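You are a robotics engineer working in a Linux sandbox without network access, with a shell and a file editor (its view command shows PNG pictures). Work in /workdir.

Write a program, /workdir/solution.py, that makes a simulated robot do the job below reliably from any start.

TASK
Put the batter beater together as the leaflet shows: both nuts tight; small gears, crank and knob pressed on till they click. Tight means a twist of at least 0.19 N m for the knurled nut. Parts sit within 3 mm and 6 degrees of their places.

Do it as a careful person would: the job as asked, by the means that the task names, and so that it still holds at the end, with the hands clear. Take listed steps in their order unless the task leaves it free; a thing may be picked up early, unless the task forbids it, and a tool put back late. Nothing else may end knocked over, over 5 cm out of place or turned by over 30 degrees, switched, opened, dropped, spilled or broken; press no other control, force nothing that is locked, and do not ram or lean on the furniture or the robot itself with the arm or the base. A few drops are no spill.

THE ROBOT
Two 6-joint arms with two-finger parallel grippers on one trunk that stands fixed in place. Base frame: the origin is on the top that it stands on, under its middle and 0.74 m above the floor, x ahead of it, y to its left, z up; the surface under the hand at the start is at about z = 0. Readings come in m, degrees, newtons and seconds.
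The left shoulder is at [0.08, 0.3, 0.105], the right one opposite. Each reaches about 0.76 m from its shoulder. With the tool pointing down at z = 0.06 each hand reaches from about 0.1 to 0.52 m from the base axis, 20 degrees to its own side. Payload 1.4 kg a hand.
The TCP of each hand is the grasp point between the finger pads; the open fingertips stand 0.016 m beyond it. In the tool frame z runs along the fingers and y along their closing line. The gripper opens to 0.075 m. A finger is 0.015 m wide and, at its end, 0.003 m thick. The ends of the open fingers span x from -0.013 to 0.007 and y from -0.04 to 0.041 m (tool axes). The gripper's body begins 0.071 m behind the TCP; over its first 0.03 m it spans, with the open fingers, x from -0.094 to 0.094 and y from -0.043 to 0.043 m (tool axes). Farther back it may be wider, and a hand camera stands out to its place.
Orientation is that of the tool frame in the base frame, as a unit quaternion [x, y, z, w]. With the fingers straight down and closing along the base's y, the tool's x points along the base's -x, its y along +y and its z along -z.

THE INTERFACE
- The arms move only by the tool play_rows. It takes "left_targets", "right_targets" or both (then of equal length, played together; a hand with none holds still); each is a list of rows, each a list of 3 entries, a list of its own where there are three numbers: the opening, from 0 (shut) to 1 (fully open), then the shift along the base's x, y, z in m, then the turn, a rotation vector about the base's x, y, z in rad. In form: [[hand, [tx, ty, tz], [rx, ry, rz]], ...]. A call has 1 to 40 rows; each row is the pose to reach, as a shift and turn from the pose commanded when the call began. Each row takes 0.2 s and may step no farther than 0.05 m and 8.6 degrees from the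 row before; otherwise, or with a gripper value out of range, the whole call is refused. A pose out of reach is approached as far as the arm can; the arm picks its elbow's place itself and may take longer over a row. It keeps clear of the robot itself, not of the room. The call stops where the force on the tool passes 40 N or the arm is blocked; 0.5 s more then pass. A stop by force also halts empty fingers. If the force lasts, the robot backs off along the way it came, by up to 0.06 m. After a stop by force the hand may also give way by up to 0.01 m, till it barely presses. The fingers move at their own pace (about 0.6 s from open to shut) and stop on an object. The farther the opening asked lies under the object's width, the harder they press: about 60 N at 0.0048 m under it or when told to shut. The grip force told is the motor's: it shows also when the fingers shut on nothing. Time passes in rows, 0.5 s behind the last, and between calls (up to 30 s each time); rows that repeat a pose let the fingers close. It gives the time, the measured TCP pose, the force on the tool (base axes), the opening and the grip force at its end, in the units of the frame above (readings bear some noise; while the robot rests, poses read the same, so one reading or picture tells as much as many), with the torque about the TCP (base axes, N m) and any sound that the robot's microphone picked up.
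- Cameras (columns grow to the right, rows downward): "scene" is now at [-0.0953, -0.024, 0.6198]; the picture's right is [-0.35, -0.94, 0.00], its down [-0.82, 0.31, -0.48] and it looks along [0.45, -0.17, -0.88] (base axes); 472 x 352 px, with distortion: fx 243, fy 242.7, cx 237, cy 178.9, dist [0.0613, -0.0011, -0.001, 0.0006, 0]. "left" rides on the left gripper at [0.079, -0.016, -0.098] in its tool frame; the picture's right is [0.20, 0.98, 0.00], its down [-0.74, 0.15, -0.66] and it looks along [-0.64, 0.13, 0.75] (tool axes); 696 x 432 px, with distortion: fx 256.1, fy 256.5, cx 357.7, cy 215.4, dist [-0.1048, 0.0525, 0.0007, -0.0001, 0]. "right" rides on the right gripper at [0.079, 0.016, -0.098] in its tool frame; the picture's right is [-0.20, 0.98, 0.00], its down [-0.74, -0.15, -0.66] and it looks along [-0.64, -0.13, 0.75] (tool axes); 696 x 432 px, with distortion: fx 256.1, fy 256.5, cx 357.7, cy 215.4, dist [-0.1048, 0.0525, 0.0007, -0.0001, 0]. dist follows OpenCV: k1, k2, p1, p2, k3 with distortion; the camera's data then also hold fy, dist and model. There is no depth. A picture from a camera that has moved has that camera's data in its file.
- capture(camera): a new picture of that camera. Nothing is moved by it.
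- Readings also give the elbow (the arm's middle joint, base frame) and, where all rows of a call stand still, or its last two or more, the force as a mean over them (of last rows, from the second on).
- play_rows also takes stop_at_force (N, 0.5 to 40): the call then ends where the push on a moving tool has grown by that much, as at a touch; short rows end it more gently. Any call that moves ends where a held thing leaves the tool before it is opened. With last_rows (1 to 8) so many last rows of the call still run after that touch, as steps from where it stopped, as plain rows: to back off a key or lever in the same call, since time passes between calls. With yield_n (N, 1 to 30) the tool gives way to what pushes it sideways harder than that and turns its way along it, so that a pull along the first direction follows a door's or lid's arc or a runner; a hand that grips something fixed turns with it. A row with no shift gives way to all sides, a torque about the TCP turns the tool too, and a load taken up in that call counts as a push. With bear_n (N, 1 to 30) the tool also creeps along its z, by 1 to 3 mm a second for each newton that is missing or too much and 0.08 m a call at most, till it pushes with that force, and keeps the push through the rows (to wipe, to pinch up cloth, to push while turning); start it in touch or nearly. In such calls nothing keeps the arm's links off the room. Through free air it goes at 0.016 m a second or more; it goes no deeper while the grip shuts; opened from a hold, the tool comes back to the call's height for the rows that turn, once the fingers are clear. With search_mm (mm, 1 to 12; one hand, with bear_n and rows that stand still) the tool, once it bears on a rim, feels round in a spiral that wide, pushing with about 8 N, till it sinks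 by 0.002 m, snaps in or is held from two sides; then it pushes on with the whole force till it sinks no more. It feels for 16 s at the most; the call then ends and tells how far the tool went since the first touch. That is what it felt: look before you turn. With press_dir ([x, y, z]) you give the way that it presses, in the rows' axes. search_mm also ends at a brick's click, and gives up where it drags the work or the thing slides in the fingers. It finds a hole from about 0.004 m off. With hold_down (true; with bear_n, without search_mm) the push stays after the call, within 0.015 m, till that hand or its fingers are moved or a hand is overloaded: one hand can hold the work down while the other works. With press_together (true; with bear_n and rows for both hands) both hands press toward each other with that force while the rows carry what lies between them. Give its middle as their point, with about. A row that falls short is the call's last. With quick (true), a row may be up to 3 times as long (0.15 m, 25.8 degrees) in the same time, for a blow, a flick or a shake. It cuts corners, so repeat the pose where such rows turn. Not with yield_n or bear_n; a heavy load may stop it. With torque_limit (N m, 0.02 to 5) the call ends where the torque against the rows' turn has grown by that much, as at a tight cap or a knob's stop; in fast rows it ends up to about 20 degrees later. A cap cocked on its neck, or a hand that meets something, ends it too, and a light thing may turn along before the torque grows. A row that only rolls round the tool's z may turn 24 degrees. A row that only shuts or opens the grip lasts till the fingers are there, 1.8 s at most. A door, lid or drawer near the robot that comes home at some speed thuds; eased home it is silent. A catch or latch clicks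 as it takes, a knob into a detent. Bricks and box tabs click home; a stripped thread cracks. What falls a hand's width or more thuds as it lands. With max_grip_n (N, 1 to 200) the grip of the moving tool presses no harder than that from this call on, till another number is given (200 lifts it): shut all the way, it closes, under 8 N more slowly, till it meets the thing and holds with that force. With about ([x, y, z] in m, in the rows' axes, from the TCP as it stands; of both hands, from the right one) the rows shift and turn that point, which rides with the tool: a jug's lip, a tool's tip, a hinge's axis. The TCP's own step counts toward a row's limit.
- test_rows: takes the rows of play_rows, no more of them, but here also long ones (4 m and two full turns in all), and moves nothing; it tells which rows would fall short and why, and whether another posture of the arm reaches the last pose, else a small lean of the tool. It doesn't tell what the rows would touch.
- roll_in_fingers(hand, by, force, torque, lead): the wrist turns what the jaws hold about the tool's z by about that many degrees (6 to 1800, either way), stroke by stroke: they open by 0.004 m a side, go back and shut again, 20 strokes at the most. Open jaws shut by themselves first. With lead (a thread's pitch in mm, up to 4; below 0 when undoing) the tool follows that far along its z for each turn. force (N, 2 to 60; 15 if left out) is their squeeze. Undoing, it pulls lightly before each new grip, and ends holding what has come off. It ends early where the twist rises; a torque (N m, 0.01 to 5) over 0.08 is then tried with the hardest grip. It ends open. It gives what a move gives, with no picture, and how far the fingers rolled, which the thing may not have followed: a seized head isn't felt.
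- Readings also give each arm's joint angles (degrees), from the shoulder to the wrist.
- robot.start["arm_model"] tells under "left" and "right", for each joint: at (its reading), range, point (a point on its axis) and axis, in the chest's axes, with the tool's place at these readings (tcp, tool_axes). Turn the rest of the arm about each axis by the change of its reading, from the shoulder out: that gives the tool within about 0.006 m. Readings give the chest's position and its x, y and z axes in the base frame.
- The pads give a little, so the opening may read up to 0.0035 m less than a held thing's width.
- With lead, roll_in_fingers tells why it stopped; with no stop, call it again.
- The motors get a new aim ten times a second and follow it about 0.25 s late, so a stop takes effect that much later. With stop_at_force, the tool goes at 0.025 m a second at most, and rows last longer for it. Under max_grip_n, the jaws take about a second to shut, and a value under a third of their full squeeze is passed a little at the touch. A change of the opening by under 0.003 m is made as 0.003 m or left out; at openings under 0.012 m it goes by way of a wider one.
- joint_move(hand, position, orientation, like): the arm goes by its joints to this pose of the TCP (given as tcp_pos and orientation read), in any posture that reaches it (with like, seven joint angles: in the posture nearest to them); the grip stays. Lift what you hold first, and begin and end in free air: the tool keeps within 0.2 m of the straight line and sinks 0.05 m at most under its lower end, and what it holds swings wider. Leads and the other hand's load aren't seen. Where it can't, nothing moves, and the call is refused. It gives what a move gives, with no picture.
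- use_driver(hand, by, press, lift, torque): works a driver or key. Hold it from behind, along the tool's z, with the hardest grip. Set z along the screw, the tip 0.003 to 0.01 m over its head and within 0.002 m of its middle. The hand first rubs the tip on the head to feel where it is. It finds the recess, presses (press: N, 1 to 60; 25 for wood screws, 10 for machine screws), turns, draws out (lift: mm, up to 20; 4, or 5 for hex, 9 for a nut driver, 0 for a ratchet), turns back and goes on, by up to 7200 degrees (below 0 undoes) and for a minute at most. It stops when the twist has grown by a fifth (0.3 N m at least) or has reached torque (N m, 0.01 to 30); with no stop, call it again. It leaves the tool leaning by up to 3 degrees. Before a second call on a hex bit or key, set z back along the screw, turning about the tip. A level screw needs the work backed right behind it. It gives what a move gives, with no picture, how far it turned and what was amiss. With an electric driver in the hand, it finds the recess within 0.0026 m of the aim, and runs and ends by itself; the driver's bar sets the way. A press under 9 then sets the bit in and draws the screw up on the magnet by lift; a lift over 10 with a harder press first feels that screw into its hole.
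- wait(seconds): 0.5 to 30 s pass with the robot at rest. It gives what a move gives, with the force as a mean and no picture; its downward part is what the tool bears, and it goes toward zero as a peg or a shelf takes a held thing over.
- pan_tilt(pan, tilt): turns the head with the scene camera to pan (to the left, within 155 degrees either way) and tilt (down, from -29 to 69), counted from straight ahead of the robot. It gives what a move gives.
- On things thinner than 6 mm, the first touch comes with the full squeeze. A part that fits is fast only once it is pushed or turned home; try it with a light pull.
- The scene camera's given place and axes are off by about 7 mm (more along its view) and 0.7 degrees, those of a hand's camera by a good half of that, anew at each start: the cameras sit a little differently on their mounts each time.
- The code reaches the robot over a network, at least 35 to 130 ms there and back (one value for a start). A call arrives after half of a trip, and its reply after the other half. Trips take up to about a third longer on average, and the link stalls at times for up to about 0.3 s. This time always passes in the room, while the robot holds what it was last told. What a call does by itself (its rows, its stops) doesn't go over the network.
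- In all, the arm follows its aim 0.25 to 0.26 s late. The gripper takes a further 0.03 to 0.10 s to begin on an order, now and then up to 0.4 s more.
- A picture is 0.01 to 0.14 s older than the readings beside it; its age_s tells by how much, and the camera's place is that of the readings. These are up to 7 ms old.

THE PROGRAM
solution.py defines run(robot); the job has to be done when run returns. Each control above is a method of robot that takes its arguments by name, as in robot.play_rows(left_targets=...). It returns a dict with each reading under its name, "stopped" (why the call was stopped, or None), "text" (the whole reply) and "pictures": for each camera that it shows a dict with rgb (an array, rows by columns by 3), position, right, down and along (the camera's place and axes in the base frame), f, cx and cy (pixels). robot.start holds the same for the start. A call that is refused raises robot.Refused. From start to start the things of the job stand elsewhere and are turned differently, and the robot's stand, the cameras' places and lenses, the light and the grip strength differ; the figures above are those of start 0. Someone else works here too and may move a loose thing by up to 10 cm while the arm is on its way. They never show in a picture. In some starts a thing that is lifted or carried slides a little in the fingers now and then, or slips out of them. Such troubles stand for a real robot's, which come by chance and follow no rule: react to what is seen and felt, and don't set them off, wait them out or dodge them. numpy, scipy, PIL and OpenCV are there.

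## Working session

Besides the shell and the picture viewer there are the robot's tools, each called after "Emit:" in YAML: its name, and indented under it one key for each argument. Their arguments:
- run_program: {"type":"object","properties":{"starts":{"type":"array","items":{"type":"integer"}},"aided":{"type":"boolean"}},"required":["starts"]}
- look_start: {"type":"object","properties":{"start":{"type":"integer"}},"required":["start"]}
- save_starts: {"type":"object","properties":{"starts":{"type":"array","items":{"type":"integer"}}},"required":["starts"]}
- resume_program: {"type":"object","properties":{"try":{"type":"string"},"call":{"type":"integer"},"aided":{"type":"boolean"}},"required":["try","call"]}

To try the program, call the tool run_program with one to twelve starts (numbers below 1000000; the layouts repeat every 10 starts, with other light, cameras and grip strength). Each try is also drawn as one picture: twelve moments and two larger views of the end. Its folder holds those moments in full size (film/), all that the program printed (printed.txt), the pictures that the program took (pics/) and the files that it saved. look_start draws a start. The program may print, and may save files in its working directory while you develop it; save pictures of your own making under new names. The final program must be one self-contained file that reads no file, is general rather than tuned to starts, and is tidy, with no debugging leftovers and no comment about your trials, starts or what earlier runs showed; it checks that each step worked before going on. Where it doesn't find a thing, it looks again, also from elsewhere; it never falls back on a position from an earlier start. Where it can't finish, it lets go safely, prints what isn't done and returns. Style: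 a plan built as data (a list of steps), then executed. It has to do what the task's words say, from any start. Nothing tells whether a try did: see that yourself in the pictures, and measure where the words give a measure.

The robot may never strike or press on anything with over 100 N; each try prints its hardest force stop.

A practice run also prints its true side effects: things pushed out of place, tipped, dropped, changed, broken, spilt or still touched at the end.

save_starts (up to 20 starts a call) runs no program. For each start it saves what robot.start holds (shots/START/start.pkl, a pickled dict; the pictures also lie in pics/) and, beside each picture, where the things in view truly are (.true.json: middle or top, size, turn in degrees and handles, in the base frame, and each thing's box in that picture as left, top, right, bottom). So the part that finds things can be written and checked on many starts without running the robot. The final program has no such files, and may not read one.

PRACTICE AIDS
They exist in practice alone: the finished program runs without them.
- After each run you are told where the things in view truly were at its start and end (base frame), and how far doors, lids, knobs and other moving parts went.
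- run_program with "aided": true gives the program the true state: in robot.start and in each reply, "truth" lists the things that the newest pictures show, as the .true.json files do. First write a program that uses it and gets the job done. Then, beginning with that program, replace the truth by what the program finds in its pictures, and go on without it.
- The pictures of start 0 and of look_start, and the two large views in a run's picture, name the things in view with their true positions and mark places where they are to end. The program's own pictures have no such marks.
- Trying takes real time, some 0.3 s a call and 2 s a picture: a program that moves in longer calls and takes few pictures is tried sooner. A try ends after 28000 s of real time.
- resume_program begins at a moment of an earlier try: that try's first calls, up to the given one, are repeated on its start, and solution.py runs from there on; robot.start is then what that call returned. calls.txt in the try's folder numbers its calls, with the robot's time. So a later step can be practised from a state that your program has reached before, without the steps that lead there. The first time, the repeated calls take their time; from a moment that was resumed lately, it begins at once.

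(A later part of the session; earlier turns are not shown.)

```bash
cd /workdir && cat src/a_geometry.py src/b1_solids.py src/b2_shapes.py
```

```text
"""Puts the batter beater together as its leaflet shows.

The arms are first calibrated from their own pictures. Every part has a small solid model whose
outline is fitted to the pictures; one hand carries a part while the other hand's camera watches.
Lengths are in metres and angles in radians unless a name or a comment says otherwise.
"""
import functools
import itertools

import cv2
import numpy as np
from scipy import ndimage
from scipy.sparse.csgraph import dijkstra
from scipy.spatial import ConvexHull, cKDTree
from scipy.spatial.distance import cdist
from scipy.spatial.transform import Rotation

MM = 0.001
DEG = np.pi / 180
X, Y, Z = np.eye(3)
HANDS = ("left", "right")


class Trouble(Exception):
    """A step did not work out; the text says why."""


# ---------------------------------------------------------------- geometry

def unit(v):
    return v / np.maximum(np.linalg.norm(v, axis=-1, keepdims=True), 1e-12)


def shift(x, y=None, z=None):
    """The pose that only translates, by a vector or by three numbers."""
    pose = np.eye(4)
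    pose[:3, 3] = x if y is None else (x, y, z)
    return pose


def turn(vector):
    """The pose that only rotates, by a rotation vector."""
    pose = np.eye(4)
    pose[:3, :3] = cv2.Rodrigues(np.asarray(vector, float))[0]
    return pose


def turns(axis, angles):
    """Rotations about coordinate axis 0, 1 or 2 as a stack of poses."""
    angles = np.asarray(angles, float)
    poses = np.broadcast_to(np.eye(4), angles.shape + (4, 4)).copy()
    i, j = (axis + 1) % 3, (axis + 2) % 3
    poses[..., i, i] = poses[..., j, j] = np.cos(angles)
    poses[..., j, i] = np.sin(angles)
    poses[..., i, j] = -poses[..., j, i]
    return poses


def inv(pose):
    return np.linalg.inv(pose)


def carry(pose, points):
    """Points given in a frame, expressed in that frame's parent."""
    points = np.asarray(points, float)
    origin = pose[..., None, :3, 3] if points.ndim > 1 else pose[..., :3, 3]
    return points @ pose[..., :3, :3].swapaxes(-1, -2) + origin


def rotation_of(pose):
    return Rotation.from_matrix(pose[..., :3, :3]).as_rotvec()


def angle_between(a, b):
    return np.arccos(np.clip(np.sum(unit(a) * unit(b), axis=-1), -1, 1))


def heading(vector):
    return np.arctan2(vector[..., 1], vector[..., 0])


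def wrap(angle):
    return (angle + np.pi) % (2 * np.pi) - np.pi


def adjoint(pose):
    """Maps a twist (shift, then turn) in a frame to the twist in its parent."""
    result = np.zeros((6, 6))
    result[:3, :3] = result[3:, 3:] = pose[:3, :3]
    result[:3, 3:] = np.cross(pose[:3, 3], pose[:3, :3].T).T
    return result


# ---------------------------------------------------------------- solid models

FACES = 20


def hull(points):
    """A convex solid as a fixed number of bounding planes."""
    planes = np.unique(ConvexHull(points).equations.round(7), axis=0)
    return planes[np.arange(FACES) % len(planes)]


def hidden(eye, points, solids):
    """Which points lie behind one of the convex solids."""
    if not len(solids) or not len(points):
        return np.zeros(len(points), bool)
    planes = solids.reshape(-1, 4).astype(np.float32)
    rays = points - eye
    rays = (rays - 0.4 * MM * unit(rays)).astype(np.float32)
    slope = planes[:, :3] @ rays.T + np.float32(1e-12)
    reach = (-(planes[:, :3] @ eye + planes[:, 3]).astype(np.float32)[:, None] / slope).reshape(len(solids), FACES, -1)
    slope = slope.reshape(reach.shape)
    enter = np.where(slope < 0, reach, 0).max(axis=1)
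    leave = np.where(slope > 0, reach, 1).min(axis=1)
    return (np.maximum(enter, 0) < np.minimum(leave, 1)).any(axis=0)


def moved_solids(solids, pose):
    return solids @ inv(pose)


def box_corners(low, high):
    return np.array(list(itertools.product(*zip(low, high))), float)


def thinned(points, cell):
    """One of the points for each cell of a grid."""
    return points[np.unique((points / cell).round(), axis=0, return_index=True)[1]]


def fill(low, high):
    """Spheres, as rows of middle and radius, that about fill a box."""
    low, high = np.array(low), np.array(high)
    radius = (high - low).min() / 2
    counts = 1 + np.ceil((high - low - 2 * radius) / (1.4 * radius) - 0.01).astype(int)
    grid = [np.linspace(a + radius, b - radius, count) for a, b, count in zip(low, high, counts)]
    return np.array([(*middle, 1.15 * radius) for middle in itertools.product(*grid)])


class Round:
    """An upright piece, given in mm: a profile of (radius, height) swept round a point or a rectangle.

    The kind "hole" only has rims, "wall" is a thin shell, and "room" takes up space without an outline.
    Corners of the profile that are named in unseen make no edge in a picture.
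    """

    def __init__(self, profile, at=(0, 0), half=(0, 0), kind="solid", unseen=()):
        self.profile, self.unseen = np.array(profile, float) * MM, unseen
        self.at, self.half, self.kind = np.array(at) * MM, np.array(half) * MM, kind
        ends = self.profile[[0, -1]] * [0, 1]
        self.sides = unit(np.diff(np.vstack([ends[0], self.profile, ends[1]]), axis=0))

    def outline(self, radius, step):
        """Points of the core, outward directions, for the cross-section of this radius."""
        count = max(3, int(radius * np.pi / 2 / step))
        cores, outs = [], []
        for quarter, corner in enumerate(([1, 1], [-1, 1], [-1, -1], [1, -1])):
            angles = (quarter + (np.arange(count) + 0.5) / count) * np.pi / 2
            cores.append(np.tile(self.half * corner, (count, 1)))
            outs.append(np.c_[np.cos(angles), np.sin(angles)])
            out = np.round([np.cos((quarter + 1) * np.pi / 2), np.sin((quarter + 1) * np.pi / 2)])
            run = np.abs(out[::-1]) * self.half
            along = np.linspace(-1, 1, int(1.2 * run.sum() / step))
            cores.append(out * self.half + along[:, None] * run)
            outs.append(np.tile(out, (len(along), 1)))
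        return np.vstack(cores) + self.at, np.vstack(outs)

    def edges(self, eye, step):
        """Rows of point, direction, weight and place in the profile for what may show as an edge."""
        rows = [np.zeros((0, 8))]
        if self.kind == "room":
            return rows[0]
        for index, (radius, height) in enumerate(self.profile):
            if index in self.unseen:
                continue
            core, out = self.outline(radius, step)
            flat = core + radius * out
            away, above = np.sum((eye[:2] - flat) * out, axis=1), eye[2] - height
            below_side, above_side = self.sides[index:index + 2]
            first, second = (side[1] * away - side[0] * above > 0 for side in (below_side, above_side))
            bend = below_side[0] * above_side[1] - below_side[1] * above_side[0]
            if self.kind == "hole":
                weight = np.full(len(flat), float((above > 0) == (index > 0)))
            else:
                weight = (first != second) * (bend > 0) + (first & second) * (abs(bend) > 0.5) * 0.4
            rows.append(np.c_[flat, np.full(len(flat), height), -out[:, 1], out[:, 0], 0 * weight, weight,
                              np.full(len(flat), index)][weight > 0])
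        if self.kind != "hole":
            rows += self.flanks(eye, step)
        return np.vstack(rows)

    def flanks(self, eye, step):
        rows = []
        corners = np.unique(box_corners(-self.half, self.half), axis=0)
        for index, (low, high) in enumerate(zip(self.profile, self.profile[1:])):
            rise = high - low
            count = int(round(np.linalg.norm(rise) / step))
            if rise[1] < 0.5 * MM or not count or {index, index + 1} <= set(self.unseen):
                continue
            share = (np.arange(count) + 0.5) / count
            section = low + share[:, None] * rise
            for corner in corners:
                toward = eye[:2] - self.at - corner
                cosine = (low[0] + rise[0] / rise[1] * (eye[2] - low[1])) / np.linalg.norm(toward)
                if abs(cosine) >= 1:
                    continue
                for angle in heading(toward) + np.arccos(cosine) * np.array([1, -1]):
                    out = np.array([np.cos(angle), np.sin(angle)])
                    if (out * corner >= 0).all():
                        rest = np.tile([*unit(np.r_[rise[0] * out, rise[1]]), 1], (count, 1))
                        rows.append(np.c_[self.at + corner + section[:, :1] * out, section[:, 1], rest, index + share])
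        return rows

    def solids(self):
        """Convex solids just inside the piece, for what it hides."""
        if self.kind in ("hole", "room"):
            return []
        angles = (np.arange(16) + 0.5) * np.pi / 8
        out = np.c_[np.cos(angles), np.sin(angles)]
        core = self.at + np.sign(out) * self.half
        solids = []
        for low, high in zip(self.profile, self.profile[1:]):
            if high[1] - low[1] < 1.1 * MM:
                continue
            ends = [(low[0] - 0.2 * MM, low[1] + 0.1 * MM), (high[0] - 0.2 * MM, high[1] - 0.1 * MM)]
            rings = np.array([np.c_[core + (r - cut) * out, np.full(16, z)] for r, z in ends for cut in (0, 0.5 * MM)])
            if self.kind == "wall":
                solids += [hull(rings[:, [k - 1, k]].reshape(-1, 3)) for k in range(16)]
            else:
                solids.append(hull(rings[::2].reshape(-1, 3)))
        return solids

    def surface(self):
        """Points on the skin, for keeping clear of it."""
        if self.kind == "hole":
            return np.zeros((0, 3))
        step = np.clip(0.08 * (self.half.max() + self.profile[:, 0].max()), 2.5 * MM, 5 * MM)
        path = self.profile if self.kind == "wall" else np.vstack([self.profile[0] * [0, 1], self.profile,
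                                                                   self.profile[-1] * [0, 1]])
        points = []
        for low, high in zip(path, path[1:]):
            for radius, height in np.linspace(low, high, 2 + int(np.linalg.norm(high - low) / step)):
                core, out = self.outline(radius, step)
                points.append(np.c_[core + radius * out, np.full(len(out), height)])
        if self.half.all():
            grid = [np.linspace(a - h, a + h, 2 + int(2 * h / step)) for a, h in zip(self.at, self.half)]
            points.append(np.array(list(itertools.product(*grid, self.profile[[0, -1], 1]))))
        return thinned(np.vstack(points), 0.7 * step)


class Shape:
    """A rigid thing made of upright pieces."""

    def __init__(self, *pieces):
        self.pieces = pieces
        self.solids = np.array([solid for piece in pieces for solid in piece.solids()])
        self.cloud = np.vstack([piece.surface() for piece in pieces])
        self.middle = (self.cloud.min(axis=0) + self.cloud.max(axis=0)) / 2
        self.radius = np.linalg.norm(self.cloud - self.middle, axis=1).max()
        self.sparse = thinned(self.cloud, np.clip(0.1 * self.radius, 3 * MM, 12 * MM))
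        self.height = self.cloud[:, 2].max()
        self.is_round = not any(piece.at.any() or piece.half.any() for piece in pieces)

    def edges(self, eye, spacing):
        """Edge rows as seen from the eye, about this angle apart, with their piece's number."""
        rows = []
        for number, piece in enumerate(self.pieces):
            distance = max(np.linalg.norm(eye - [*piece.at, piece.profile[:, 1].mean()]), 0.08)
            found = piece.edges(eye, spacing * distance)
            rows.append(np.c_[found, np.full(len(found), number)])
        return np.vstack(rows)


class Gripper:
    """The fingers at a given gap and the hand behind them, in the tool's frame."""

    OUTER_EDGE = np.array([(5.9, 2.74, 14.53), (5.93, 7.62, -12.67), (5.84, 23.63, -50.73), (5.8, 24.5, -71)]) * MM
    FAR_EDGE = np.array([(-6.5, -0.12, 13.11), (-28.13, 0.75, -10.85), (-55.57, 2.86, -40.57), (-84, 4, -71)]) * MM
    TIP_EDGE = np.array([(4.07, 0.1, 14.76), (-6.88, 0.08, 14.07)]) * MM
    SECTIONS = np.array([(16, -5, 0, 2.5), (-12, -29, 0.7, 7.5), (-51, -65, 2.9, 23.7), (-71, -84, 3.5, 24.5)]) * MM
    MIDDLE = 0.6 * MM * Y
    BODY = (((-0.094, -0.043, -0.102), (0.007, 0.043, -0.068)), ((-0.08, -0.036, -0.2), (-0.008, 0.036, -0.1)))
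    CAMERA = (((0.062, -0.034, -0.126), (0.098, 0.034, -0.086)), ((-0.01, -0.02, -0.15), (0.07, 0.02, -0.11)))

    def __init__(self, gap):
        self.lines, pieces = [], [box_corners(*box) for box in self.BODY]
        for side in (1, -1):
            outer, far, tip = ((edge + gap / 2 * Y) * [1, side, 1] + self.MIDDLE
                               for edge in (self.OUTER_EDGE, self.FAR_EDGE, self.TIP_EDGE))
            self.lines += [outer[:2], outer[1:3], far[:2], far[1:3], tip]
            rings = [[(x, side * (y + gap / 2), z) for x in (6 * MM, back) for y in (inner, outside)]
                     for z, back, inner, outside in self.SECTIONS] + self.MIDDLE
            pieces += [rings[k:k + 2].reshape(-1, 3) for k in range(3)]
        self.solids = np.array([hull(piece) for piece in pieces])
        self.spheres = np.vstack([fill(*box) for box in self.BODY + self.CAMERA] + [self.finger(gap, side) for side in (1, -1)])

    def finger(self, gap, side):
        spheres = []
        for z in np.array([14.6, 12, 8.7, 4.7, 0, -5.5, -12, -19, -27, -37, -49, -62]) * MM:
            back, inner, outer = (np.interp(-z, -self.SECTIONS[:, 0], column) for column in self.SECTIONS.T[1:])
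            spheres.append(fill((back, gap / 2 + inner, z - (outer - inner) / 2), (6 * MM, gap / 2 + outer, z + (outer - inner) / 2)))
        return np.vstack(spheres) * [1, side, 1, 1] + np.r_[self.MIDDLE, 0]

    def edges(self, eye, spacing):
        rows = []
        for number, (start, end) in enumerate(self.lines):
            share = np.linspace(0.06, 0.94, 14)
            rows.append(np.c_[start + share[:, None] * (end - start), np.tile([*unit(end - start), 1], (14, 1)),
                              share, np.full(14, number)])
        return np.vstack(rows)


@functools.lru_cache(maxsize=None)
def gripper_at(tenths):
    return Gripper(tenths * 0.1 * MM)


def gripper(gap):
    return gripper_at(round(gap / (0.1 * MM)))


def rod(radius, low, high, tip=0.0, **how):
    """A cylinder, with a chamfer of the given height at its top."""
    top = [(radius, high - tip), (radius - min(tip, 1.4), high)] if tip else [(radius, high)]
    return Round([(radius, low)] + top, **how)


def hole(radius, low, high, at=(0, 0), unseen=()):
    return Round([(radius, low), (radius, high)], at, kind="hole", unseen=unseen)


def plate(length, width, corner, low, high, at=(0, 0), **how):
    return rod(corner, low, high, at=at, half=(length / 2 - corner, width / 2 - corner), **how)


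POSTS = ((92.2, 0), (-92.2, 0))
SHAFTS = ((32.5, 0), (-32.5, 0))
CRANK_PIN = (58, 0)
SHAPES = {
    "stand": Shape(plate(229.7, 134.4, 30, 3, 14.5),
                   *(Round([(5.8, 14.5), (5.8, 110.7), (4.8, 111.7), (2.85, 111.7), (2.85, 162.3), (1.6, 164.3)], at)
                     for at in POSTS)),
    "pot": Shape(Round([(67.3, 0), (67.3, 83), (66.9, 84.3)], kind="wall", unseen=(1,)),
                 *(rod(2.45, 3, 59, 2.5, at=at) for at in SHAFTS),
                 *(plate(46, 27.9, 7, 67.7, 81, (side * 84.7, 0)) for side in (1, -1)),
                 *(hole(6.4, 67.7, 81, at) for at in POSTS)),
    "beater": Shape(Round([(5.85, 0), (5.85, 90), (4.9, 91), (2.9, 91), (2.9, 111.2), (1.5, 113.7)]),
                    Round([(12, 1), (21, 15), (21, 42), (10, 60)], kind="room")),
    "bridge": Shape(plate(212, 44, 12.3, 0, 8), rod(3.7, 8, 22.5, 2),
                    *(hole(3.15, 0, 8, at) for at in POSTS), *(hole(3, 0, 8, at) for at in SHAFTS)),
    "small gear": Shape(rod(7.4, 7, 18.3, 0.6, unseen=(0,)), rod(12, 0, 8, kind="room")),
    "drive gear": Shape(Round([(18.8, 0), (18.8, 7.4), (8.9, 7.4), (8.9, 34.3), (7.4, 35.8), (3.95, 35.8), (3.95, 44), (3, 45)],
                              unseen=(0,)), rod(22.5, 0, 7.4, kind="room")),
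    "sleeve": Shape(rod(7.6, 0, 20.8), hole(4.1, 0, 20.8)),
    "cover": Shape(plate(212, 50, 12.7, 0, 7.4), hole(9, 0, 7.4), *(hole(3.65, 0, 7.4, at) for at in POSTS)),
    "nut": Shape(rod(12.15, 0, 11.7, 0.8), hole(3.1, 0, 11.7)),
    "crank": Shape(rod(10.7, 0, 13.3), plate(62, 14, 6, 0, 11.1, (35, 0)), rod(2.9, 11.1, 29.8, 1, at=CRANK_PIN),
                   hole(4.3, 0, 9, unseen=(1,))),
    "knob": Shape(Round([(9.1, 0), (8.6, 19.6), (11.2, 23), (12.7, 29), (12, 34), (8.1, 37.8), (3, 39)]),
                  hole(3.5, 0, 18, unseen=(1,))),
    "board": Shape(plate(279.6, 210, 1, 0, 7.9), *(rod(2.3, 7.9, 36, at=(96, y)) for y in (-30, 55))),
}


class Look:
    """How a kind of thing shows on the table.

    outline is the share of its model's edges that a picture shows. colour is its brightness, redness and blueness
    against the table's, in logarithms; shiny things show by their edges. rests are the rotation vectors, in degrees,
    with which it can lie still, and perches the heights at which it may lie.
    """

    def __init__(self, count, outline, colour=None, rests=((0, 0, 0),), shiny=False, perches=(0,), seen_at=12):
        self.count, self.outline, self.colour, self.shiny = count, outline, colour and np.array(colour), shiny
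        self.rests = [turn(np.array(rest) * DEG) for rest in rests]
        self.perches, self.seen_at = np.array(perches) * MM, seen_at * MM


UPRIGHT, OVERTURNED, ON_SIDE = (0, 0, 0), (180, 0, 0), (90, 0, 0)
LOOKS = {
    "stand": Look(1, 0.55, (-0.64, -0.41, -0.39)),
    "board": Look(1, 0.65, (-0.64, 0.39, -0.29)),
    "pot": Look(1, 0.4, shiny=True, seen_at=80),
    "cover": Look(1, 0.62, (-0.93, 1.28, -0.19), perches=(0, 17)),
    "bridge": Look(1, 0.58, (-0.37, 0.12, -0.11), perches=(0, 17)),
    "drive gear": Look(1, 0.37, (-0.94, 0.43, -1.26), (UPRIGHT, (112, 0, 0))),
    "knob": Look(1, 0.42, (-0.75, 1.06, -0.13), (UPRIGHT, (82, 0, 0))),
    "sleeve": Look(2, 0.48, (-1.57, 0.05, -0.04), (UPRIGHT, ON_SIDE)),
    "small gear": Look(2, 0.54, (0, 0.12, -0.125), (UPRIGHT, OVERTURNED, ON_SIDE)),
    "nut": Look(2, 0.55, (-0.2, 0.1, -0.07), (UPRIGHT, ON_SIDE), shiny=True),
    "beater": Look(2, 0.4, None, (UPRIGHT, (103, 0, 0)), shiny=True),
    "crank": Look(1, 0.4, (-0.25, 0.08, -0.06), (UPRIGHT, ON_SIDE, (-90, 0, 0)), shiny=True),
}
LARGE = ("stand", "board", "pot", "cover", "bridge")
SMALL = tuple(kind for kind in LOOKS if kind not in LARGE)
```

```bash
cd /workdir && cat src/c_kinematics.py src/d_vision.py
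```

```text
# ---------------------------------------------------------------- kinematics

JOINT_AXES = (2, 1, 1, 1, 0, 2)
LINKS = (shift(0.02, 0, 0), shift(0, 0, 0.264), shift(-0.06, 0, 0.245), shift(0, 0, 0.074), np.eye(4),
         shift(0.044, 0, 0.1663))
LOWEST = np.array([-140, -88, 2, -88, -88, -118]) * DEG
HIGHEST = np.array([140, 118, 175, 88, 88, 118]) * DEG
REACHES = np.array([0.45, 0.45, 0.4, 0.25, 0.18, 0.12])
STIFFNESS = np.array([80, 80, 80, 10, 10, 10.0])
FRICTION = np.array([0.2, 0.5, 0.45, 0.6, 0.45, 0.35]) * DEG
BACKLASH = np.array([0.13, 0.03, 0.02, 0.03, 0.04, 0.04]) * DEG
PLAY = np.array([0.07, 0.06, 0.06, 0.07, 0.08, 0.08]) * DEG
SAG = np.array([0, 0.03, 0.08, 0.2, 0.58, 0]) * DEG
MASSES = ((1.2, 1, (0, 0, 0.13)), (0.9, 2, (-0.04, 0, 0.17)), (0.45, 3, (0, 0, 0.06)), (0.9, 5, (0.01, 0, 0.056)))
CAMERA_TURN = {"left": (-34.35, -27.97, 74.72), "right": (-29.49, -36.25, 96.84)}
LIMBS = ((0, (-0.04, -0.04, -0.105), (0.055, 0.04, 0.04)), (1, (-0.036, -0.05, -0.03), (0.036, 0.05, 0.1)),
         (1, (-0.033, -0.04, 0.1), (0.033, 0.04, 0.3)), (2, (-0.095, -0.036, -0.03), (0.0, 0.036, 0.06)),
         (2, (-0.092, -0.036, 0.06), (-0.028, 0.036, 0.275)), (3, (-0.035, -0.036, -0.03), (0.06, 0.036, 0.11)))


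def joint_frames(base, angles):
    """The frame of each joint, then the tool's."""
    pose, frames = base, []
    for joint, (axis, link) in enumerate(zip(JOINT_AXES, LINKS)):
        frames.append(pose @ turns(axis, angles[..., joint]))
        pose = frames[-1] @ link
    return np.stack(frames + [pose], axis=-3)


def joint_angles(base, poses):
    """The joint angles that reach tool poses; not a number where the arm is too short."""
    wrist = inv(base) @ poses @ inv(LINKS[5])
    swing = heading(wrist[..., :3, 3])
    wrist = turns(2, -swing) @ wrist
    pitch = np.arctan2(wrist[..., 0, 2], wrist[..., 2, 2]) % (2 * np.pi)
    lean = -np.arcsin(np.clip(wrist[..., 1, 2], -1, 1))
    roll = np.arctan2(wrist[..., 1, 0], wrist[..., 1, 1])
    out = wrist[..., 0, 3] - LINKS[0][0, 3] - LINKS[3][2, 3] * np.sin(pitch)
    up = wrist[..., 2, 3] - LINKS[3][2, 3] * np.cos(pitch)
    upper, fore = LINKS[1][2, 3], np.linalg.norm(LINKS[2][:3, 3])
    with np.errstate(invalid="ignore"):
        bend = np.arccos((out ** 2 + up ** 2 - upper ** 2 - fore ** 2) / (2 * upper * fore))
    shoulder = wrap(np.arctan2(out, up) - np.arctan2(fore * np.sin(bend), upper + fore * np.cos(bend)))
    elbow = bend - np.arctan2(LINKS[2][0, 3], LINKS[2][2, 3])
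    return np.stack([swing, shoulder, elbow, wrap(pitch - shoulder - elbow), lean, roll], axis=-1)


def jacobian(frames, point):
    """For each joint: the motion of a point that rides with the tool, and the tool's turn."""
    axes = frames[range(6), :3, JOINT_AXES]
    return np.hstack([np.cross(axes, point - frames[:6, :3, 3]), axes]).T


def gravity(q):
    """Torque of the arm's own weight at each joint."""
    frames = joint_frames(np.eye(4), q)
    torque = np.zeros(q.shape)
    for mass, link, middle in MASSES:
        middle = carry(frames[..., link, :, :], middle)
        for joint in range(1, link + 1):
            frame = frames[..., joint, :3, :]
            moment = np.cross(middle - frame[..., 3], -9.81 * mass * Z)
            torque[..., joint] += np.sum(moment * frame[..., JOINT_AXES[joint]], axis=-1)
    return torque


def slack(q):
    """Angle left to the nearest joint limit or to a straight elbow; negative where out of reach."""
    left = np.minimum(np.minimum(q - LOWEST, HIGHEST - q).min(axis=-1), (q[..., 2] - 24 * DEG) / 2)
    return np.nan_to_num(left, nan=-1.0)


class Chain:
    """An arm as the robot reckons it from its motors' angles q, and as it truly is."""

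    def __init__(self, hand):
        self.side = 1 if hand == "left" else -1
        self.base = self.read_base = shift(0.06, 0.3 * self.side, 0.105)
        self.mount = self.read_mount = turn(np.array(CAMERA_TURN[hand]) * DEG) @ shift(0, 0.00374, -0.1265)
        self.offsets, self.sag, self.trim = np.zeros(6), SAG, np.zeros(6)

    def motors(self, angles, place):
        """The motors' angles from a reading's seven rounded angles and its place of the tool."""
        q = (np.delete(angles, 2) - [0, 0, 0, 0, 90, 0]) * [-self.side, 1, 1, 1, -self.side, -self.side] * DEG
        frames = joint_frames(self.read_base, q)
        moves = jacobian(frames, frames[6, :3, 3])[:3]
        return q + moves.T @ np.linalg.solve(moves @ moves.T + 0.005 * np.eye(3), place - frames[6, :3, 3])

    def read_pose(self, q):
        return joint_frames(self.read_base, q)[..., 6, :, :]

    def true_angles(self, q):
        return q + self.offsets + self.trim + self.sag * gravity(q)

    def frames(self, q):
        return joint_frames(self.base, self.true_angles(q))

    def tool(self, q):
        return self.frames(q)[..., 6, :, :]

    def solve(self, poses):
        """The motors' angles that truly reach tool poses."""
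        q = joint_angles(self.base, poses) - self.offsets - self.trim
        return q - self.sag * gravity(q)


LIMB_SOLIDS = [(link, hull(box_corners(low, high))) for link, low, high in LIMBS]
LIMB_SPHERES = [(link, fill(low, high)) for link, low, high in LIMBS]
CAMERA_SOLID = hull(box_corners((-0.016, -0.016, -0.03), (0.016, 0.016, -0.002)))


def robot_solids(chains, picture):
    """Solids that cover both arms as they stood for a picture, but not the camera that took it."""
    solids = []
    for hand, chain in chains.items():
        frames = chain.frames(picture.joints[hand])
        tool = picture.pose @ inv(chain.mount) if hand == picture.camera else frames[6]
        solids += list(moved_solids(gripper(picture.gaps[hand]).solids, tool))
        solids += [moved_solids(solid, frames[link]) for link, solid in LIMB_SOLIDS]
        if hand != picture.camera:
            solids.append(moved_solids(CAMERA_SOLID, tool @ chain.mount))
    return np.array(solids)


def arm_spheres(chain, q, gap):
    """Middles and radii of spheres that cover an arm, and the link that each belongs to."""
    frames = chain.frames(q)
    groups = LIMB_SPHERES + [(6, gripper(gap).spheres)]
    middles = np.concatenate([carry(frames[..., link, :, :], spheres[:, :3]) for link, spheres in groups], axis=-2)
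    return (middles, np.concatenate([spheres[:, 3] for _, spheres in groups]),
            np.concatenate([np.full(len(spheres), link) for link, spheres in groups]))


# ---------------------------------------------------------------- pictures and fitting

class Picture:
    """One camera's picture with its lens, and what the arms did when it was taken."""

    def __init__(self, camera, data):
        self.camera, self.joints, self.gaps = camera, {}, {}
        self.rgb = np.asarray(data["rgb"], np.uint8)
        self.size = np.array(self.rgb.shape[1::-1])
        self.focal = np.array([data["f"], data.get("fy", data["f"])])
        self.centre = np.array([data["cx"], data["cy"]])
        self.lens = np.array(data.get("dist", np.zeros(5)), float)
        self.pose = shift(data["position"])
        self.pose[:3, :3] = Rotation.from_matrix(np.c_[data["right"], data["down"], data["along"]]).as_matrix()
        self.slopes = self.features = None
        self.blockers = np.zeros((0, FACES, 4))

    def pixels(self, local):
        """Pixels of points given in the camera's frame; points out of its sight land outside."""
        flat = local[..., :2] / np.maximum(local[..., 2:], 1e-3)
        flat = flat / np.maximum(1, np.linalg.norm(flat, axis=-1, keepdims=True) / 2)
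        a, b = flat[..., 0], flat[..., 1]
        k1, k2, p1, p2, k3 = self.lens
        square = a * a + b * b
        scale = 1 + square * (k1 + square * (k2 + square * k3))
        bent = [a * scale + 2 * p1 * a * b + p2 * (square + 2 * a * a),
                b * scale + p1 * (square + 2 * b * b) + 2 * p2 * a * b]
        return np.where(local[..., 2:] > 0.01, np.stack(bent, axis=-1) * self.focal + self.centre, -1e3)

    def project(self, points):
        return self.pixels(carry(inv(self.pose), points))

    def rays(self, pixels):
        """Directions in the camera's frame, with a depth of one."""
        matrix = np.array([[self.focal[0], 0, self.centre[0]], [0, self.focal[1], self.centre[1]], [0, 0, 1]])
        flat = cv2.undistortPointsIter(np.array(pixels, float).reshape(-1, 1, 2), matrix, self.lens, None, None,
                                       (cv2.TERM_CRITERIA_COUNT, 15, 0))[:, 0]
        return np.c_[flat, np.ones(len(flat))]

    def shows(self, pixels, margin=4):
        return ((pixels > margin) & (pixels < self.size - 1 - margin)).all(axis=-1)

    def covered(self, solids, margin):
        """Which pixels show one of the solids, or lie within a margin of those."""
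        grid = np.mgrid[2:self.size[1]:4, 2:self.size[0]:4][::-1].reshape(2, -1).T
        mask = hidden(self.pose[:3, 3], carry(self.pose, self.rays(grid)), solids).reshape(len(range(2, self.size[1], 4)), -1)
        mask = cv2.resize(np.uint8(mask), tuple(self.size), interpolation=cv2.INTER_NEAREST)
        return cv2.dilate(mask, cv2.getStructuringElement(cv2.MORPH_ELLIPSE, (2 * margin + 1,) * 2)) > 0

    def prepare(self):
        """Colour gradients, and a map of edge directions that is alike for faint and strong edges."""
        if self.slopes is None:
            image = cv2.GaussianBlur(self.rgb.astype(np.float32), (0, 0), 0.6)
            image *= 130 / max(np.percentile(image, 70), 1)
            self.slopes = [cv2.Scharr(image, cv2.CV_32F, dx, 1 - dx) / 32 for dx in (1, 0)]
            across, down = self.slopes
            xx, yy, xy = (cv2.GaussianBlur((a * b).sum(axis=2), (0, 0), 0.6)
                          for a, b in ((across, across), (down, down), (across, down)))
            scale = 0.5 * (xx + yy) + 0.5 * cv2.dilate(xx + yy, np.ones((3, 3), np.uint8)) + 25
            self.grain = np.dstack([(xx - yy) / scale, 2 * xy / scale])

    def agreement(self, pixels, normals):
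        """From -1 to 1: how well the picture has an edge with that normal at those pixels."""
        self.prepare()
        grain = sample(self.grain, pixels)
        return grain[..., 0] * (normals[:, 0] ** 2 - normals[:, 1] ** 2) + 2 * grain[..., 1] * normals.prod(axis=1)

    def crossings(self, pixels, normals, reach):
        """Offsets in pixels and strengths of the clearest edges along each normal."""
        self.prepare()
        offsets = np.arange(-reach - 0.5, reach + 0.6, 0.5)
        line = pixels[:, None] + offsets[:, None] * normals[:, None]
        tangents = (normals @ [[0, 1], [-1, 0]])[:, None]
        across, down = (sum(sample(slope, line + k * tangents) for k in (-1, 0, 1)) / 3 for slope in self.slopes)
        nx, ny = normals.T[:, :, None, None]
        strength = np.linalg.norm(across * nx + down * ny, axis=2)
        skew = np.linalg.norm(across * ny - down * nx, axis=2)[:, 1:-1]
        before, here, after = strength[:, :-2], strength[:, 1:-1], strength[:, 2:]
        place = offsets[1:-1] + 0.25 * (before - after) / np.minimum(before - 2 * here + after, -1e-6)
        clear = np.maximum(here ** 2 - 2 * skew ** 2 - 2, 0) / (here ** 2 + 30) * ((here > before) & (here >= after))
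        best = np.argsort(-clear * np.exp(-0.5 * (offsets[1:-1] / reach) ** 2), axis=1)[:, :4]
        return np.take_along_axis(place.clip(-99, 99), best, 1), np.take_along_axis(clear, best, 1)


def sample(image, pixels):
    """Bilinear values of an image at an array of pixels."""
    flat = pixels.reshape(-1, 2).astype(np.float32)
    grid = np.vstack([flat, np.zeros((-len(flat) % 1024, 2), np.float32)]).reshape(-1, 1024, 2)
    values = cv2.remap(image, grid, None, cv2.INTER_LINEAR) if len(flat) else image[:0]
    return values.reshape((-1,) + image.shape[2:])[:len(flat)].reshape(pixels.shape[:-1] + image.shape[2:])


class Fit:
    """Finds the poses of cameras and things that best explain the edges in some pictures.

    A frame is a list of factors: fixed poses, and small motions that are linear in the unknowns.
    The unknowns are scaled so that each is expected within about one of zero.
    """

    SPACING = 0.01

    def __init__(self):
        self.x = np.zeros(0)
        self.views, self.things = [], []
        self.information = None

    def loose(self, spread, joint=None):
        """A factor that moves by the six spreads (or the columns of a matrix) given, or about a joint's axis."""
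        basis = np.asarray(spread, float)
        if joint is not None:
            basis = np.eye(6)[:, [3 + JOINT_AXES[joint]]] * basis
        elif basis.ndim == 1:
            basis = np.diag(basis)[:, basis > 0]
        index = len(self.x) + np.arange(basis.shape[1])
        self.x = np.r_[self.x, np.zeros(len(index))]
        return basis, index

    def motion(self, factor):
        basis, index = factor
        return basis @ self.x[index]

    def evaluate(self, frame):
        """A frame's pose, and its twist in the base frame for each unknown."""
        pose, twists = np.eye(4), np.zeros((6, len(self.x)))
        for factor in frame:
            if isinstance(factor, tuple):
                motion = self.motion(factor)
                pose = pose @ shift(motion[:3])
                twists[:, factor[1]] += adjoint(pose) @ factor[0]
                pose = pose @ turn(motion[3:])
            else:
                pose = pose @ factor
        return pose, twists

    def pose(self, frame):
        return self.evaluate(frame)[0]

    def view(self, picture, frame):
        """Adds a picture with its camera's frame."""
        self.views.append((picture, frame))

    def thing(self, shape, frame, trust=1.0, only=None):
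        """Adds a thing, seen by all pictures or only by some, and returns its number."""
        self.things.append((shape, frame, trust, only))
        return len(self.things) - 1

    def trace(self, wanted):
        """For each picture and wanted thing: the visible edge points and how the unknowns move them."""
        placed = [self.evaluate(frame) for _, frame, _, _ in self.things]
        for picture, frame in self.views:
            camera, camera_twists = self.evaluate(frame)
            picture.pose, eye, back = camera, camera[:3, 3], inv(camera)
            present = [k for k, thing in enumerate(self.things) if thing[3] is None or picture in thing[3]]
            bulky = [k for k in present if isinstance(self.things[k][0], Shape)]
            sight = {k: carry(placed[k][0], self.things[k][0].middle) - eye for k in bulky}
            width = {k: np.arcsin(min(1, self.things[k][0].radius / np.linalg.norm(sight[k]))) for k in bulky}
            for number in (k for k in wanted if k in present):
                (shape, _, trust, _), (pose, twists) = self.things[number], placed[number]
                if number in bulky and angle_between(sight[number], camera[:3, 2]) > 65 * DEG + width[number]:
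                    continue
                rows = shape.edges(carry(inv(pose), eye), self.SPACING)
                points = carry(pose, rows[:, :3])
                keep = picture.shows(picture.pixels(carry(back, points)))
                if number in bulky:
                    solids = [moved_solids(self.things[k][0].solids, placed[k][0]) for k in bulky
                              if angle_between(sight[k], sight[number]) < width[k] + width[number]]
                    keep[keep] = ~hidden(eye, points[keep], np.concatenate([picture.blockers] + solids))
                if keep.sum() < 3:
                    continue
                rows, points = rows[keep], points[keep]
                pixels = picture.pixels(carry(back, points))
                lens = (picture.pixels(carry(back, points + 1e-5 * np.eye(3)[:, None])) - pixels).transpose(1, 2, 0) / 1e-5
                along = np.einsum("nij,nj->ni", lens, rows[:, 3:6] @ pose[:3, :3].T)
                density = np.linalg.norm(along, axis=1) / np.linalg.norm(lens[:, 0], axis=1)
                yield dict(picture=picture, thing=number, pixels=pixels, rows=rows,
                           normals=unit(along) @ [[0, 1], [-1, 0]], weights=trust * rows[:, 6] * np.minimum(density, 1),
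                           lens=np.concatenate([lens, np.cross(points[:, None], lens)], axis=2),
                           twists=twists - camera_twists)

    def seek(self, numbers, index, rng, tries=1500, width=1.3):
        """Moves some unknowns to where these things' outlines agree best with the pictures; tells how well."""
        traces = list(self.trace(numbers))
        total = sum(len(trace["pixels"]) for trace in traces)
        parts = []
        for trace in traces:
            some = slice(None, None, 1 + total // 500)
            parts.append((trace, some, trace["lens"][some] @ trace["twists"][:, index]))
        if not parts:
            return 0.0
        mass = sum(trace["weights"][some].sum() for trace, some, _ in parts)
        guesses = np.vstack([np.zeros(len(index)), width * rng.standard_normal((tries, len(index))) - self.x[index]])
        for scatter in (0.3, 0.15, 0.07, 0.03, 0):
            score = -0.004 * np.sum((guesses + self.x[index]) ** 2, axis=1)
            for trace, some, moves in parts:
                pixels = trace["pixels"][some] + np.tensordot(guesses, moves, (1, 2))
                score += trace["picture"].agreement(pixels, trace["normals"][some]) @ trace["weights"][some] / mass
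            best = guesses[np.argsort(-score)[:tries // 75]]
            guesses = np.vstack([best, best.repeat(14, axis=0) + scatter * rng.standard_normal((14 * len(best), len(index)))])
        self.x[index] += best[0]
        return score.max()

    def refine(self, numbers=None, reaches=(3, 1.5), extra=None):
        """Draws the outlines onto the nearest edges; extra gives further information and its pull."""
        numbers = range(len(self.things)) if numbers is None else numbers
        for reach in reaches:
            prior, pull = np.eye(len(self.x)), -self.x
            if extra:
                more = extra(self)
                prior, pull = prior + more[0], pull + more[1]
            groups = []
            for trace in self.trace(numbers):
                used = np.flatnonzero(np.abs(trace["twists"]).sum(axis=0) > 1e-12)
                moves = np.einsum("ni,nij->nj", trace["normals"], trace["lens"])
                groups.append((used, trace["twists"][:, used], moves, trace["weights"],
                               *trace["picture"].crossings(trace["pixels"], trace["normals"], reach + 1)))
            step = np.zeros(len(self.x))
            for blur in np.geomspace(0.7 * reach, max(0.55, 0.3 * reach), 5):
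                information, gradient = prior.copy(), pull.copy()
                for used, twists, moves, weights, places, strengths in groups:
                    likely = strengths * np.exp(-0.5 * ((places - (moves @ (twists @ step[used]))[:, None]) / blur) ** 2)
                    likely *= (weights / (likely.sum(axis=1) + 0.15) / (blur ** 2 + 0.5))[:, None]
                    information[np.ix_(used, used)] += twists.T @ (moves.T * likely.sum(axis=1)) @ moves @ twists
                    gradient[used] += twists.T @ (moves.T @ (likely * places).sum(axis=1))
                step = np.linalg.solve(information, gradient)
            self.x += step
            self.information = information

    def support(self, number):
        """How well a thing's outline is borne out (0 to 1), and how much of it is in sight."""
        total = mass = 0.0
        for trace in self.trace([number]):
            places, strengths = trace["picture"].crossings(trace["pixels"], trace["normals"], 1.5)
            total += (strengths * np.exp(-0.5 * (places / 0.9) ** 2)).max(axis=1) @ trace["weights"]
            mass += trace["weights"].sum()
        return total / max(mass, 1e-9), mass

    def doubt(self, frame, other, point):
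        """Covariance of where a point of one frame lies against another frame."""
        (pose, twists), (_, others) = self.evaluate(frame), self.evaluate(other)
        twists = twists - others
        moves = twists[:3] + np.cross(twists[3:].T, carry(pose, point)).T
        return moves @ np.linalg.solve(self.information, moves.T)
```

```bash
cd /workdir && cat src/e_calibration.py src/f_robot.py
```

```text
# ---------------------------------------------------------------- calibration

class Landmarks:
    """Features matched between pairs of pictures, which tie the cameras' poses together."""

    def __init__(self, pictures, masks):
        sift = cv2.SIFT_create(900, contrastThreshold=0.02, enable_precise_upscale=True)
        self.rays, marks, self.pairs = [], [], []
        for picture, mask in zip(pictures, masks):
            points, found = sift.detectAndCompute(cv2.cvtColor(picture.rgb, cv2.COLOR_RGB2GRAY), np.uint8(~mask))
            found = np.ones((1, 128), np.float32) if found is None else found
            self.rays.append(unit(picture.rays([point.pt for point in points] or [(0, 0)])))
            marks.append(np.sqrt(found / np.maximum(found.sum(axis=1, keepdims=True), 1)))
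        for first, second in itertools.combinations(range(len(pictures)), 2):
            alike = marks[first] @ marks[second].T
            here, there = np.arange(len(alike)), alike.argmax(axis=1)
            best, mutual = alike[here, there], alike.argmax(axis=0)[there] == here
            alike[here, there] = 0
            good = mutual & (1 - best < 0.6 * (1 - alike.max(axis=1)))
            if good.sum() >= 10:
                self.pairs.append((first, second, here[good], there[good]))
        self.blur = 1.0
        self.agreeing = np.zeros(len(pictures))

    def crossing(self, pair, cameras):
        """For a pair's matches: both rays, the line between the cameras, and how far the rays miss, in pixels."""
        first, second, here, there = pair
        a, b = self.rays[first][here] @ cameras[first][:3, :3].T, self.rays[second][there] @ cameras[second][:3, :3].T
        between = cameras[second][:3, 3] - cameras[first][:3, 3]
        scale = 256 / np.sqrt(np.sum(np.cross(between, a) ** 2 + np.cross(between, b) ** 2, axis=1) + 1e-5)
        return a, b, between, scale, np.cross(a, b) @ between * scale

    def __call__(self, fit):
        """Information and pull for a fit whose first views are these pictures."""
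        cameras, twists = zip(*(fit.evaluate(frame) for _, frame in fit.views))
        twists = np.vstack([np.vstack([twist[:3] + np.cross(twist[3:].T, camera[:3, 3]).T, twist[3:]])
                            for camera, twist in zip(cameras, twists)])
        information, pull = np.zeros((len(twists), len(twists))), np.zeros(len(twists))
        self.agreeing[:] = 0
        for pair in self.pairs:
            a, b, between, scale, miss = self.crossing(pair, cameras)
            normal = np.cross(a, b)
            normal -= np.outer(normal @ unit(between), unit(between))
            slope = np.c_[-normal, np.cross(a, np.cross(b, between)), normal, np.cross(b, np.cross(between, a))]
            slope *= scale[:, None]
            weight = 0.3 / (self.blur ** 2 * (1 + (miss / self.blur) ** 2) ** 2) / np.sqrt(1 + len(miss) / 40)
            index = (6 * np.array(pair[:2])[:, None] + np.arange(6)).ravel()
            information[np.ix_(index, index)] += (slope.T * weight) @ slope
            pull[index] -= slope.T @ (weight * miss)
            self.agreeing[list(pair[:2])] += np.sum(np.abs(miss) < 1)
        return twists.T @ information @ twists, twists.T @ pull

    def points(self, cameras):
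        """Places in the room on which several pairs of pictures agree."""
        votes = {}
        for pair in self.pairs:
            a, b, between, _, miss = self.crossing(pair, cameras)
            normal = np.cross(a, b)
            depth = np.sum(np.cross(between, b) * normal, axis=1) / (np.sum(normal ** 2, axis=1) + 1e-9)
            good = (np.abs(miss) < 1) & (depth > 0.1) & (angle_between(a, b) > 12 * DEG)
            places = cameras[pair[0]][:3, 3] + depth[:, None] * a
            for here, there, place in zip(pair[2][good], pair[3][good], places[good]):
                votes.setdefault((pair[0], here), []).append(place)
                votes.setdefault((pair[1], there), []).append(place)
        found = [np.median(places, axis=0) for places in votes.values()
                 if len(places) > 1 and np.std(places, axis=0).max() < 3 * MM]
        return np.reshape(found, (-1, 3))


def arm_frame(chain, q, errors):
    """The tool's frame for a fit, with some loose factors at each joint."""
    frame = [chain.base]
    for axis, link, angle, loose in zip(JOINT_AXES, LINKS, chain.true_angles(q), errors):
        frame += [turns(axis, angle), *loose, link]
    return frame


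class Calibration(Fit):
    """Finds the arms' joint offsets, their cameras' mounts and the table's plane from a round of pictures."""

    def __init__(self, chains, pictures):
        super().__init__()
        self.chains, self.frames = chains, {}
        self.stance = [shift(0.35 * X), self.loose([0, 0, 3 * MM, 1 * DEG, 1 * DEG, 0]), shift(-0.35 * X)]
        self.feet = {hand: [*self.stance, chains[hand].base, self.loose([0.5 * MM] * 3 + [0.1 * DEG] * 2 + [0])] for hand in HANDS}
        self.offsets = {hand: [self.loose(2.5 * DEG, joint) for joint in range(6)] for hand in HANDS}
        self.sags = {hand: [self.loose(0.02 * DEG + 0.4 * SAG[joint], joint) for joint in range(6)] for hand in HANDS}
        self.mounts = {hand: [chains[hand].mount, self.loose([3 * MM, 3 * MM, 5 * MM] + [0.35 * DEG] * 3)] for hand in HANDS}
        for picture in pictures:
            if picture.camera not in HANDS:
                self.view(picture, [*self.stance, picture.pose, self.loose([10 * MM] * 3 + [1.2 * DEG] * 3)])
                continue
            hand, q = picture.camera, picture.joints[picture.camera]
            errors = [(offset, (sag[0] * torque, sag[1]), self.loose(PLAY[joint], joint))
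                      for joint, (offset, sag, torque) in enumerate(zip(self.offsets[hand], self.sags[hand], gravity(q)))]
            tool = self.feet[hand] + arm_frame(chains[hand], q, errors)[1:]
            self.view(picture, tool + self.mounts[hand])
            self.thing(gripper(picture.gaps[hand]), tool, 0.3, [picture])
        self.landmarks = Landmarks(pictures, [picture.covered(robot_solids(chains, picture), 14) for picture in pictures])

    def by_landmarks(self):
        """Ties the pictures to each other, and each hand's camera to its fingers."""
        for self.landmarks.blur in np.geomspace(40, 0.7, 14):
            self.refine([], (1,), self.landmarks)
        for hand in HANDS:
            fingers = [number for number, thing in enumerate(self.things) if thing[3][0].camera == hand]
            self.refine(fingers, (9, 5, 3), self.landmarks)
        self.refine(None, (3, 2, 1.5), self.landmarks)
        self.apply()

    def level_by(self, thing):
        """Tips the base frame so that a thing stands level on the table."""
        level = shift(*thing.pose[:2, 3], 0) @ turns(2, heading(thing.pose[:3, 0]))
        self.stance[0][:] = level @ inv(thing.pose) @ self.stance[0]
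        thing.pose = level
        self.apply()

    def by_things(self, things):
        """Ties the pictures to things that were found; those that stand level give the table's plane."""
        for thing in things:
            if thing not in self.frames:
                self.frames[thing] = thing.loosely(self, 2 * MM)
                self.thing(thing.shape, self.frames[thing], 0.5)
        self.refine(None, (4, 3, 2, 1.5), self.landmarks)
        for thing, frame in self.frames.items():
            thing.pose = self.pose(frame)
        self.apply()

    def apply(self):
        """Hands what is known so far to the arms and the pictures."""
        for hand, chain in self.chains.items():
            chain.base, chain.mount = self.pose(self.feet[hand]), self.pose(self.mounts[hand])
            chain.offsets = np.array([self.motion(offset).sum() for offset in self.offsets[hand]])
            chain.sag = SAG + [self.motion(sag).sum() for sag in self.sags[hand]]
        for picture, frame in self.views:
            picture.pose = self.pose(frame)
            picture.blockers = robot_solids(self.chains, picture)


# ---------------------------------------------------------------- driving the robot

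WIDEST = 0.075
STICKING = FRICTION + BACKLASH
SCATTER = 0.1 * DEG
JOINT_SETS = [np.array(chosen) for chosen in itertools.product((False, True), repeat=6)]


class Arm:
    """One arm: where its motors are, where they were told to go, and what it holds."""

    def __init__(self, rig, hand):
        self.rig, self.hand, self.chain = rig, hand, Chain(hand)
        self.load, self.opening, self.bias = None, 1.0, np.array([0, 0.15, 0, 0, 0, 0]) * DEG
        self.read(rig.robot.start)
        self.aim = self.motors
        self.lens = Picture(hand, rig.robot.start["pictures"][hand])
        self.camera_drift = carry(self.lens.pose, inv(self.chain.read_mount)[:3, 3]) - rig.robot.start[hand + "_tcp_pos"]

    def read(self, reply):
        self.motors = self.chain.motors(reply[self.hand + "_joint angles"], reply[self.hand + "_tcp_pos"])
        self.gap = reply[self.hand + "_finger_gap"]

    @property
    def q(self):
        """The motors' angles less the gears' backlash."""
        return self.motors - BACKLASH * np.tanh((self.aim - self.motors) / (0.1 * DEG))

    @property
    def tool(self):
        return self.chain.tool(self.q)

    def mirrored(self, degrees):
        """This arm's joint vector for one that is given for the right arm."""
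        return np.array(degrees) * DEG * np.where([1, 0, 0, 0, 1, 1], -self.chain.side, 1)

    def strain(self, q, point, force, torque=(0, 0, 0)):
        """How far the motors must be aimed beyond q to exert a force at a point of the tool's frame, and a torque."""
        frames = self.chain.frames(q)
        return jacobian(frames, carry(frames[6], point)).T @ np.r_[force, torque] / STIFFNESS

    def droop(self, q):
        """How far the joints hang behind their aim from the load, apart from friction."""
        if not self.load:
            return self.bias
        return self.bias + self.strain(q, carry(self.load.grip, self.load.shape.middle), PARTS[self.load.kind].weight * Z)

    def rows_through(self, path, pace):
        """Joint vectors along a path, close enough together to be rows."""
        aims = [self.aim]
        for end in path:
            start = aims[-1]
            poses = self.chain.read_pose(np.linspace(start, end, 9))
            steps = np.linalg.norm(np.diff(poses[:, :3, 3], axis=0), axis=1) / 0.047
            swings = np.linalg.norm(rotation_of(inv(poses[:-1]) @ poses[1:]), axis=1) / (8.2 * DEG)
            count = 8 * max(steps.max(), swings.max(), np.abs(end - start).max() / (80 * DEG)) / pace
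            aims += list(np.linspace(start, end, 2 + int(count))[1:])
        return aims[1:]

    def play(self, path, pace=1.0, **options):
        """Aims the motors at one joint vector after another."""
        aims = self.rows_through(path, pace)
        for first in range(0, len(aims), 40):
            start, some = self.chain.read_pose(self.aim), np.array(aims[first:first + 40])
            rows = [[self.opening, (pose[:3, 3] - start[:3, 3]).tolist(), rotation_of(pose @ inv(start)).tolist()]
                    for pose in self.chain.read_pose(some)]
            stopped = self.rig.call("play_rows", **{self.hand + "_targets": rows}, **options)["stopped"]
            self.aim = self.motors if stopped else some[-1]
            if stopped:
                raise Trouble(f"the {self.hand} arm was stopped: {stopped}")

    def move(self, path, pace=1.0, free=True):
        """Takes the joints through a path, leading each by its friction; in free air this also learns their bias."""
        aims, last, sense = [], self.q, np.zeros(6)
        lead = np.clip(self.aim - last - self.droop(last), -STICKING, STICKING)
        for q in path:
            sense = np.sign(q - last) * (np.abs(q - last) > 0.02 * DEG)
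            lead, last = np.where(sense == 0, lead, sense * STICKING), q
            aims.append(q + lead + self.droop(q))
        self.play(aims, pace)
        if free:
            self.bias = self.bias + 0.6 * np.abs(sense) * np.clip(last - self.q, -0.6 * DEG, 0.6 * DEG)

    def line(self, pose, stride=0.012, free=True):
        """Moves the tool straight to a pose, by about a stride in each row."""
        start = self.tool
        step, swing = pose[:3, 3] - start[:3, 3], rotation_of(inv(start) @ pose)
        count = 1 + int((np.linalg.norm(step) + 0.1 * np.linalg.norm(swing)) / stride)
        path = self.chain.solve(np.array([shift(share * step) @ start @ turn(share * swing)
                                          for share in np.arange(1, count + 1) / count]))
        if (slack(path) < 0).any():
            raise Trouble(f"the {self.hand} arm cannot go straight to where it is needed")
        self.move(path, free=free)

    def settle(self, pose, point, lever, tolerance):
        """Brings a point of the tool's frame to where the pose has it, moving as few joints as will do.

        The tool's turn counts as if at the end of the lever; the height counts half.
        """
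        weights = np.array([1, 1, 0.5, lever, lever, lever])
        for _ in range(6):
            frames = self.chain.frames(self.q)
            here = carry(frames[6], point)
            error = weights * np.r_[carry(pose, point) - here, rotation_of(pose @ inv(frames[6]))]
            if np.linalg.norm(error) < tolerance:
                return
            moves, options = weights[:, None] * jacobian(frames, here), []
            for chosen in JOINT_SETS[1:]:
                step = np.zeros(6)
                step[chosen] = np.linalg.solve(moves[:, chosen].T @ moves[:, chosen] + 1e-5 * np.eye(chosen.sum()),
                                               moves[:, chosen].T @ error)
                options.append((np.sum((moves @ step - error) ** 2) + 0.3 * np.sum((SCATTER * moves[:, chosen]) ** 2), step))
            self.move([self.q + min(options, key=lambda option: option[0])[1]])

    def set_gap(self, gap):
        self.opening = float(np.clip(gap / WIDEST, 0, 1))
        self.play([self.aim] * 2)


class Rig:
    """The robot with its two arms and its cameras."""

    def __init__(self, robot):
        self.robot, self.heard = robot, ""
        self.arms = {hand: Arm(self, hand) for hand in HANDS}
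        self.chains = {hand: arm.chain for hand, arm in self.arms.items()}

    def call(self, control, **arguments):
        try:
            reply = getattr(self.robot, control)(**arguments)
        except self.robot.Refused as refusal:
            raise Trouble(f"the robot refused {control}: {refusal}") from refusal
        self.heard += reply["text"]
        for arm in self.arms.values():
            if arm.hand + "_tcp_pos" in reply:
                arm.read(reply)
        return reply

    def other(self, arm):
        return next(other for other in self.arms.values() if other is not arm)

    def capture(self, camera):
        picture = Picture(camera, self.call("capture", camera=camera)["pictures"][camera])
        if camera in HANDS:
            arm = self.arms[camera]
            arm.motors = joint_angles(arm.chain.read_base, shift(-arm.camera_drift) @ picture.pose @ inv(arm.chain.read_mount))
            picture.pose = arm.tool @ arm.chain.mount
        picture.joints = {hand: arm.q for hand, arm in self.arms.items()}
        picture.gaps = {hand: arm.gap for hand, arm in self.arms.items()}
        picture.blockers = robot_solids(self.chains, picture)
        return picture
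```

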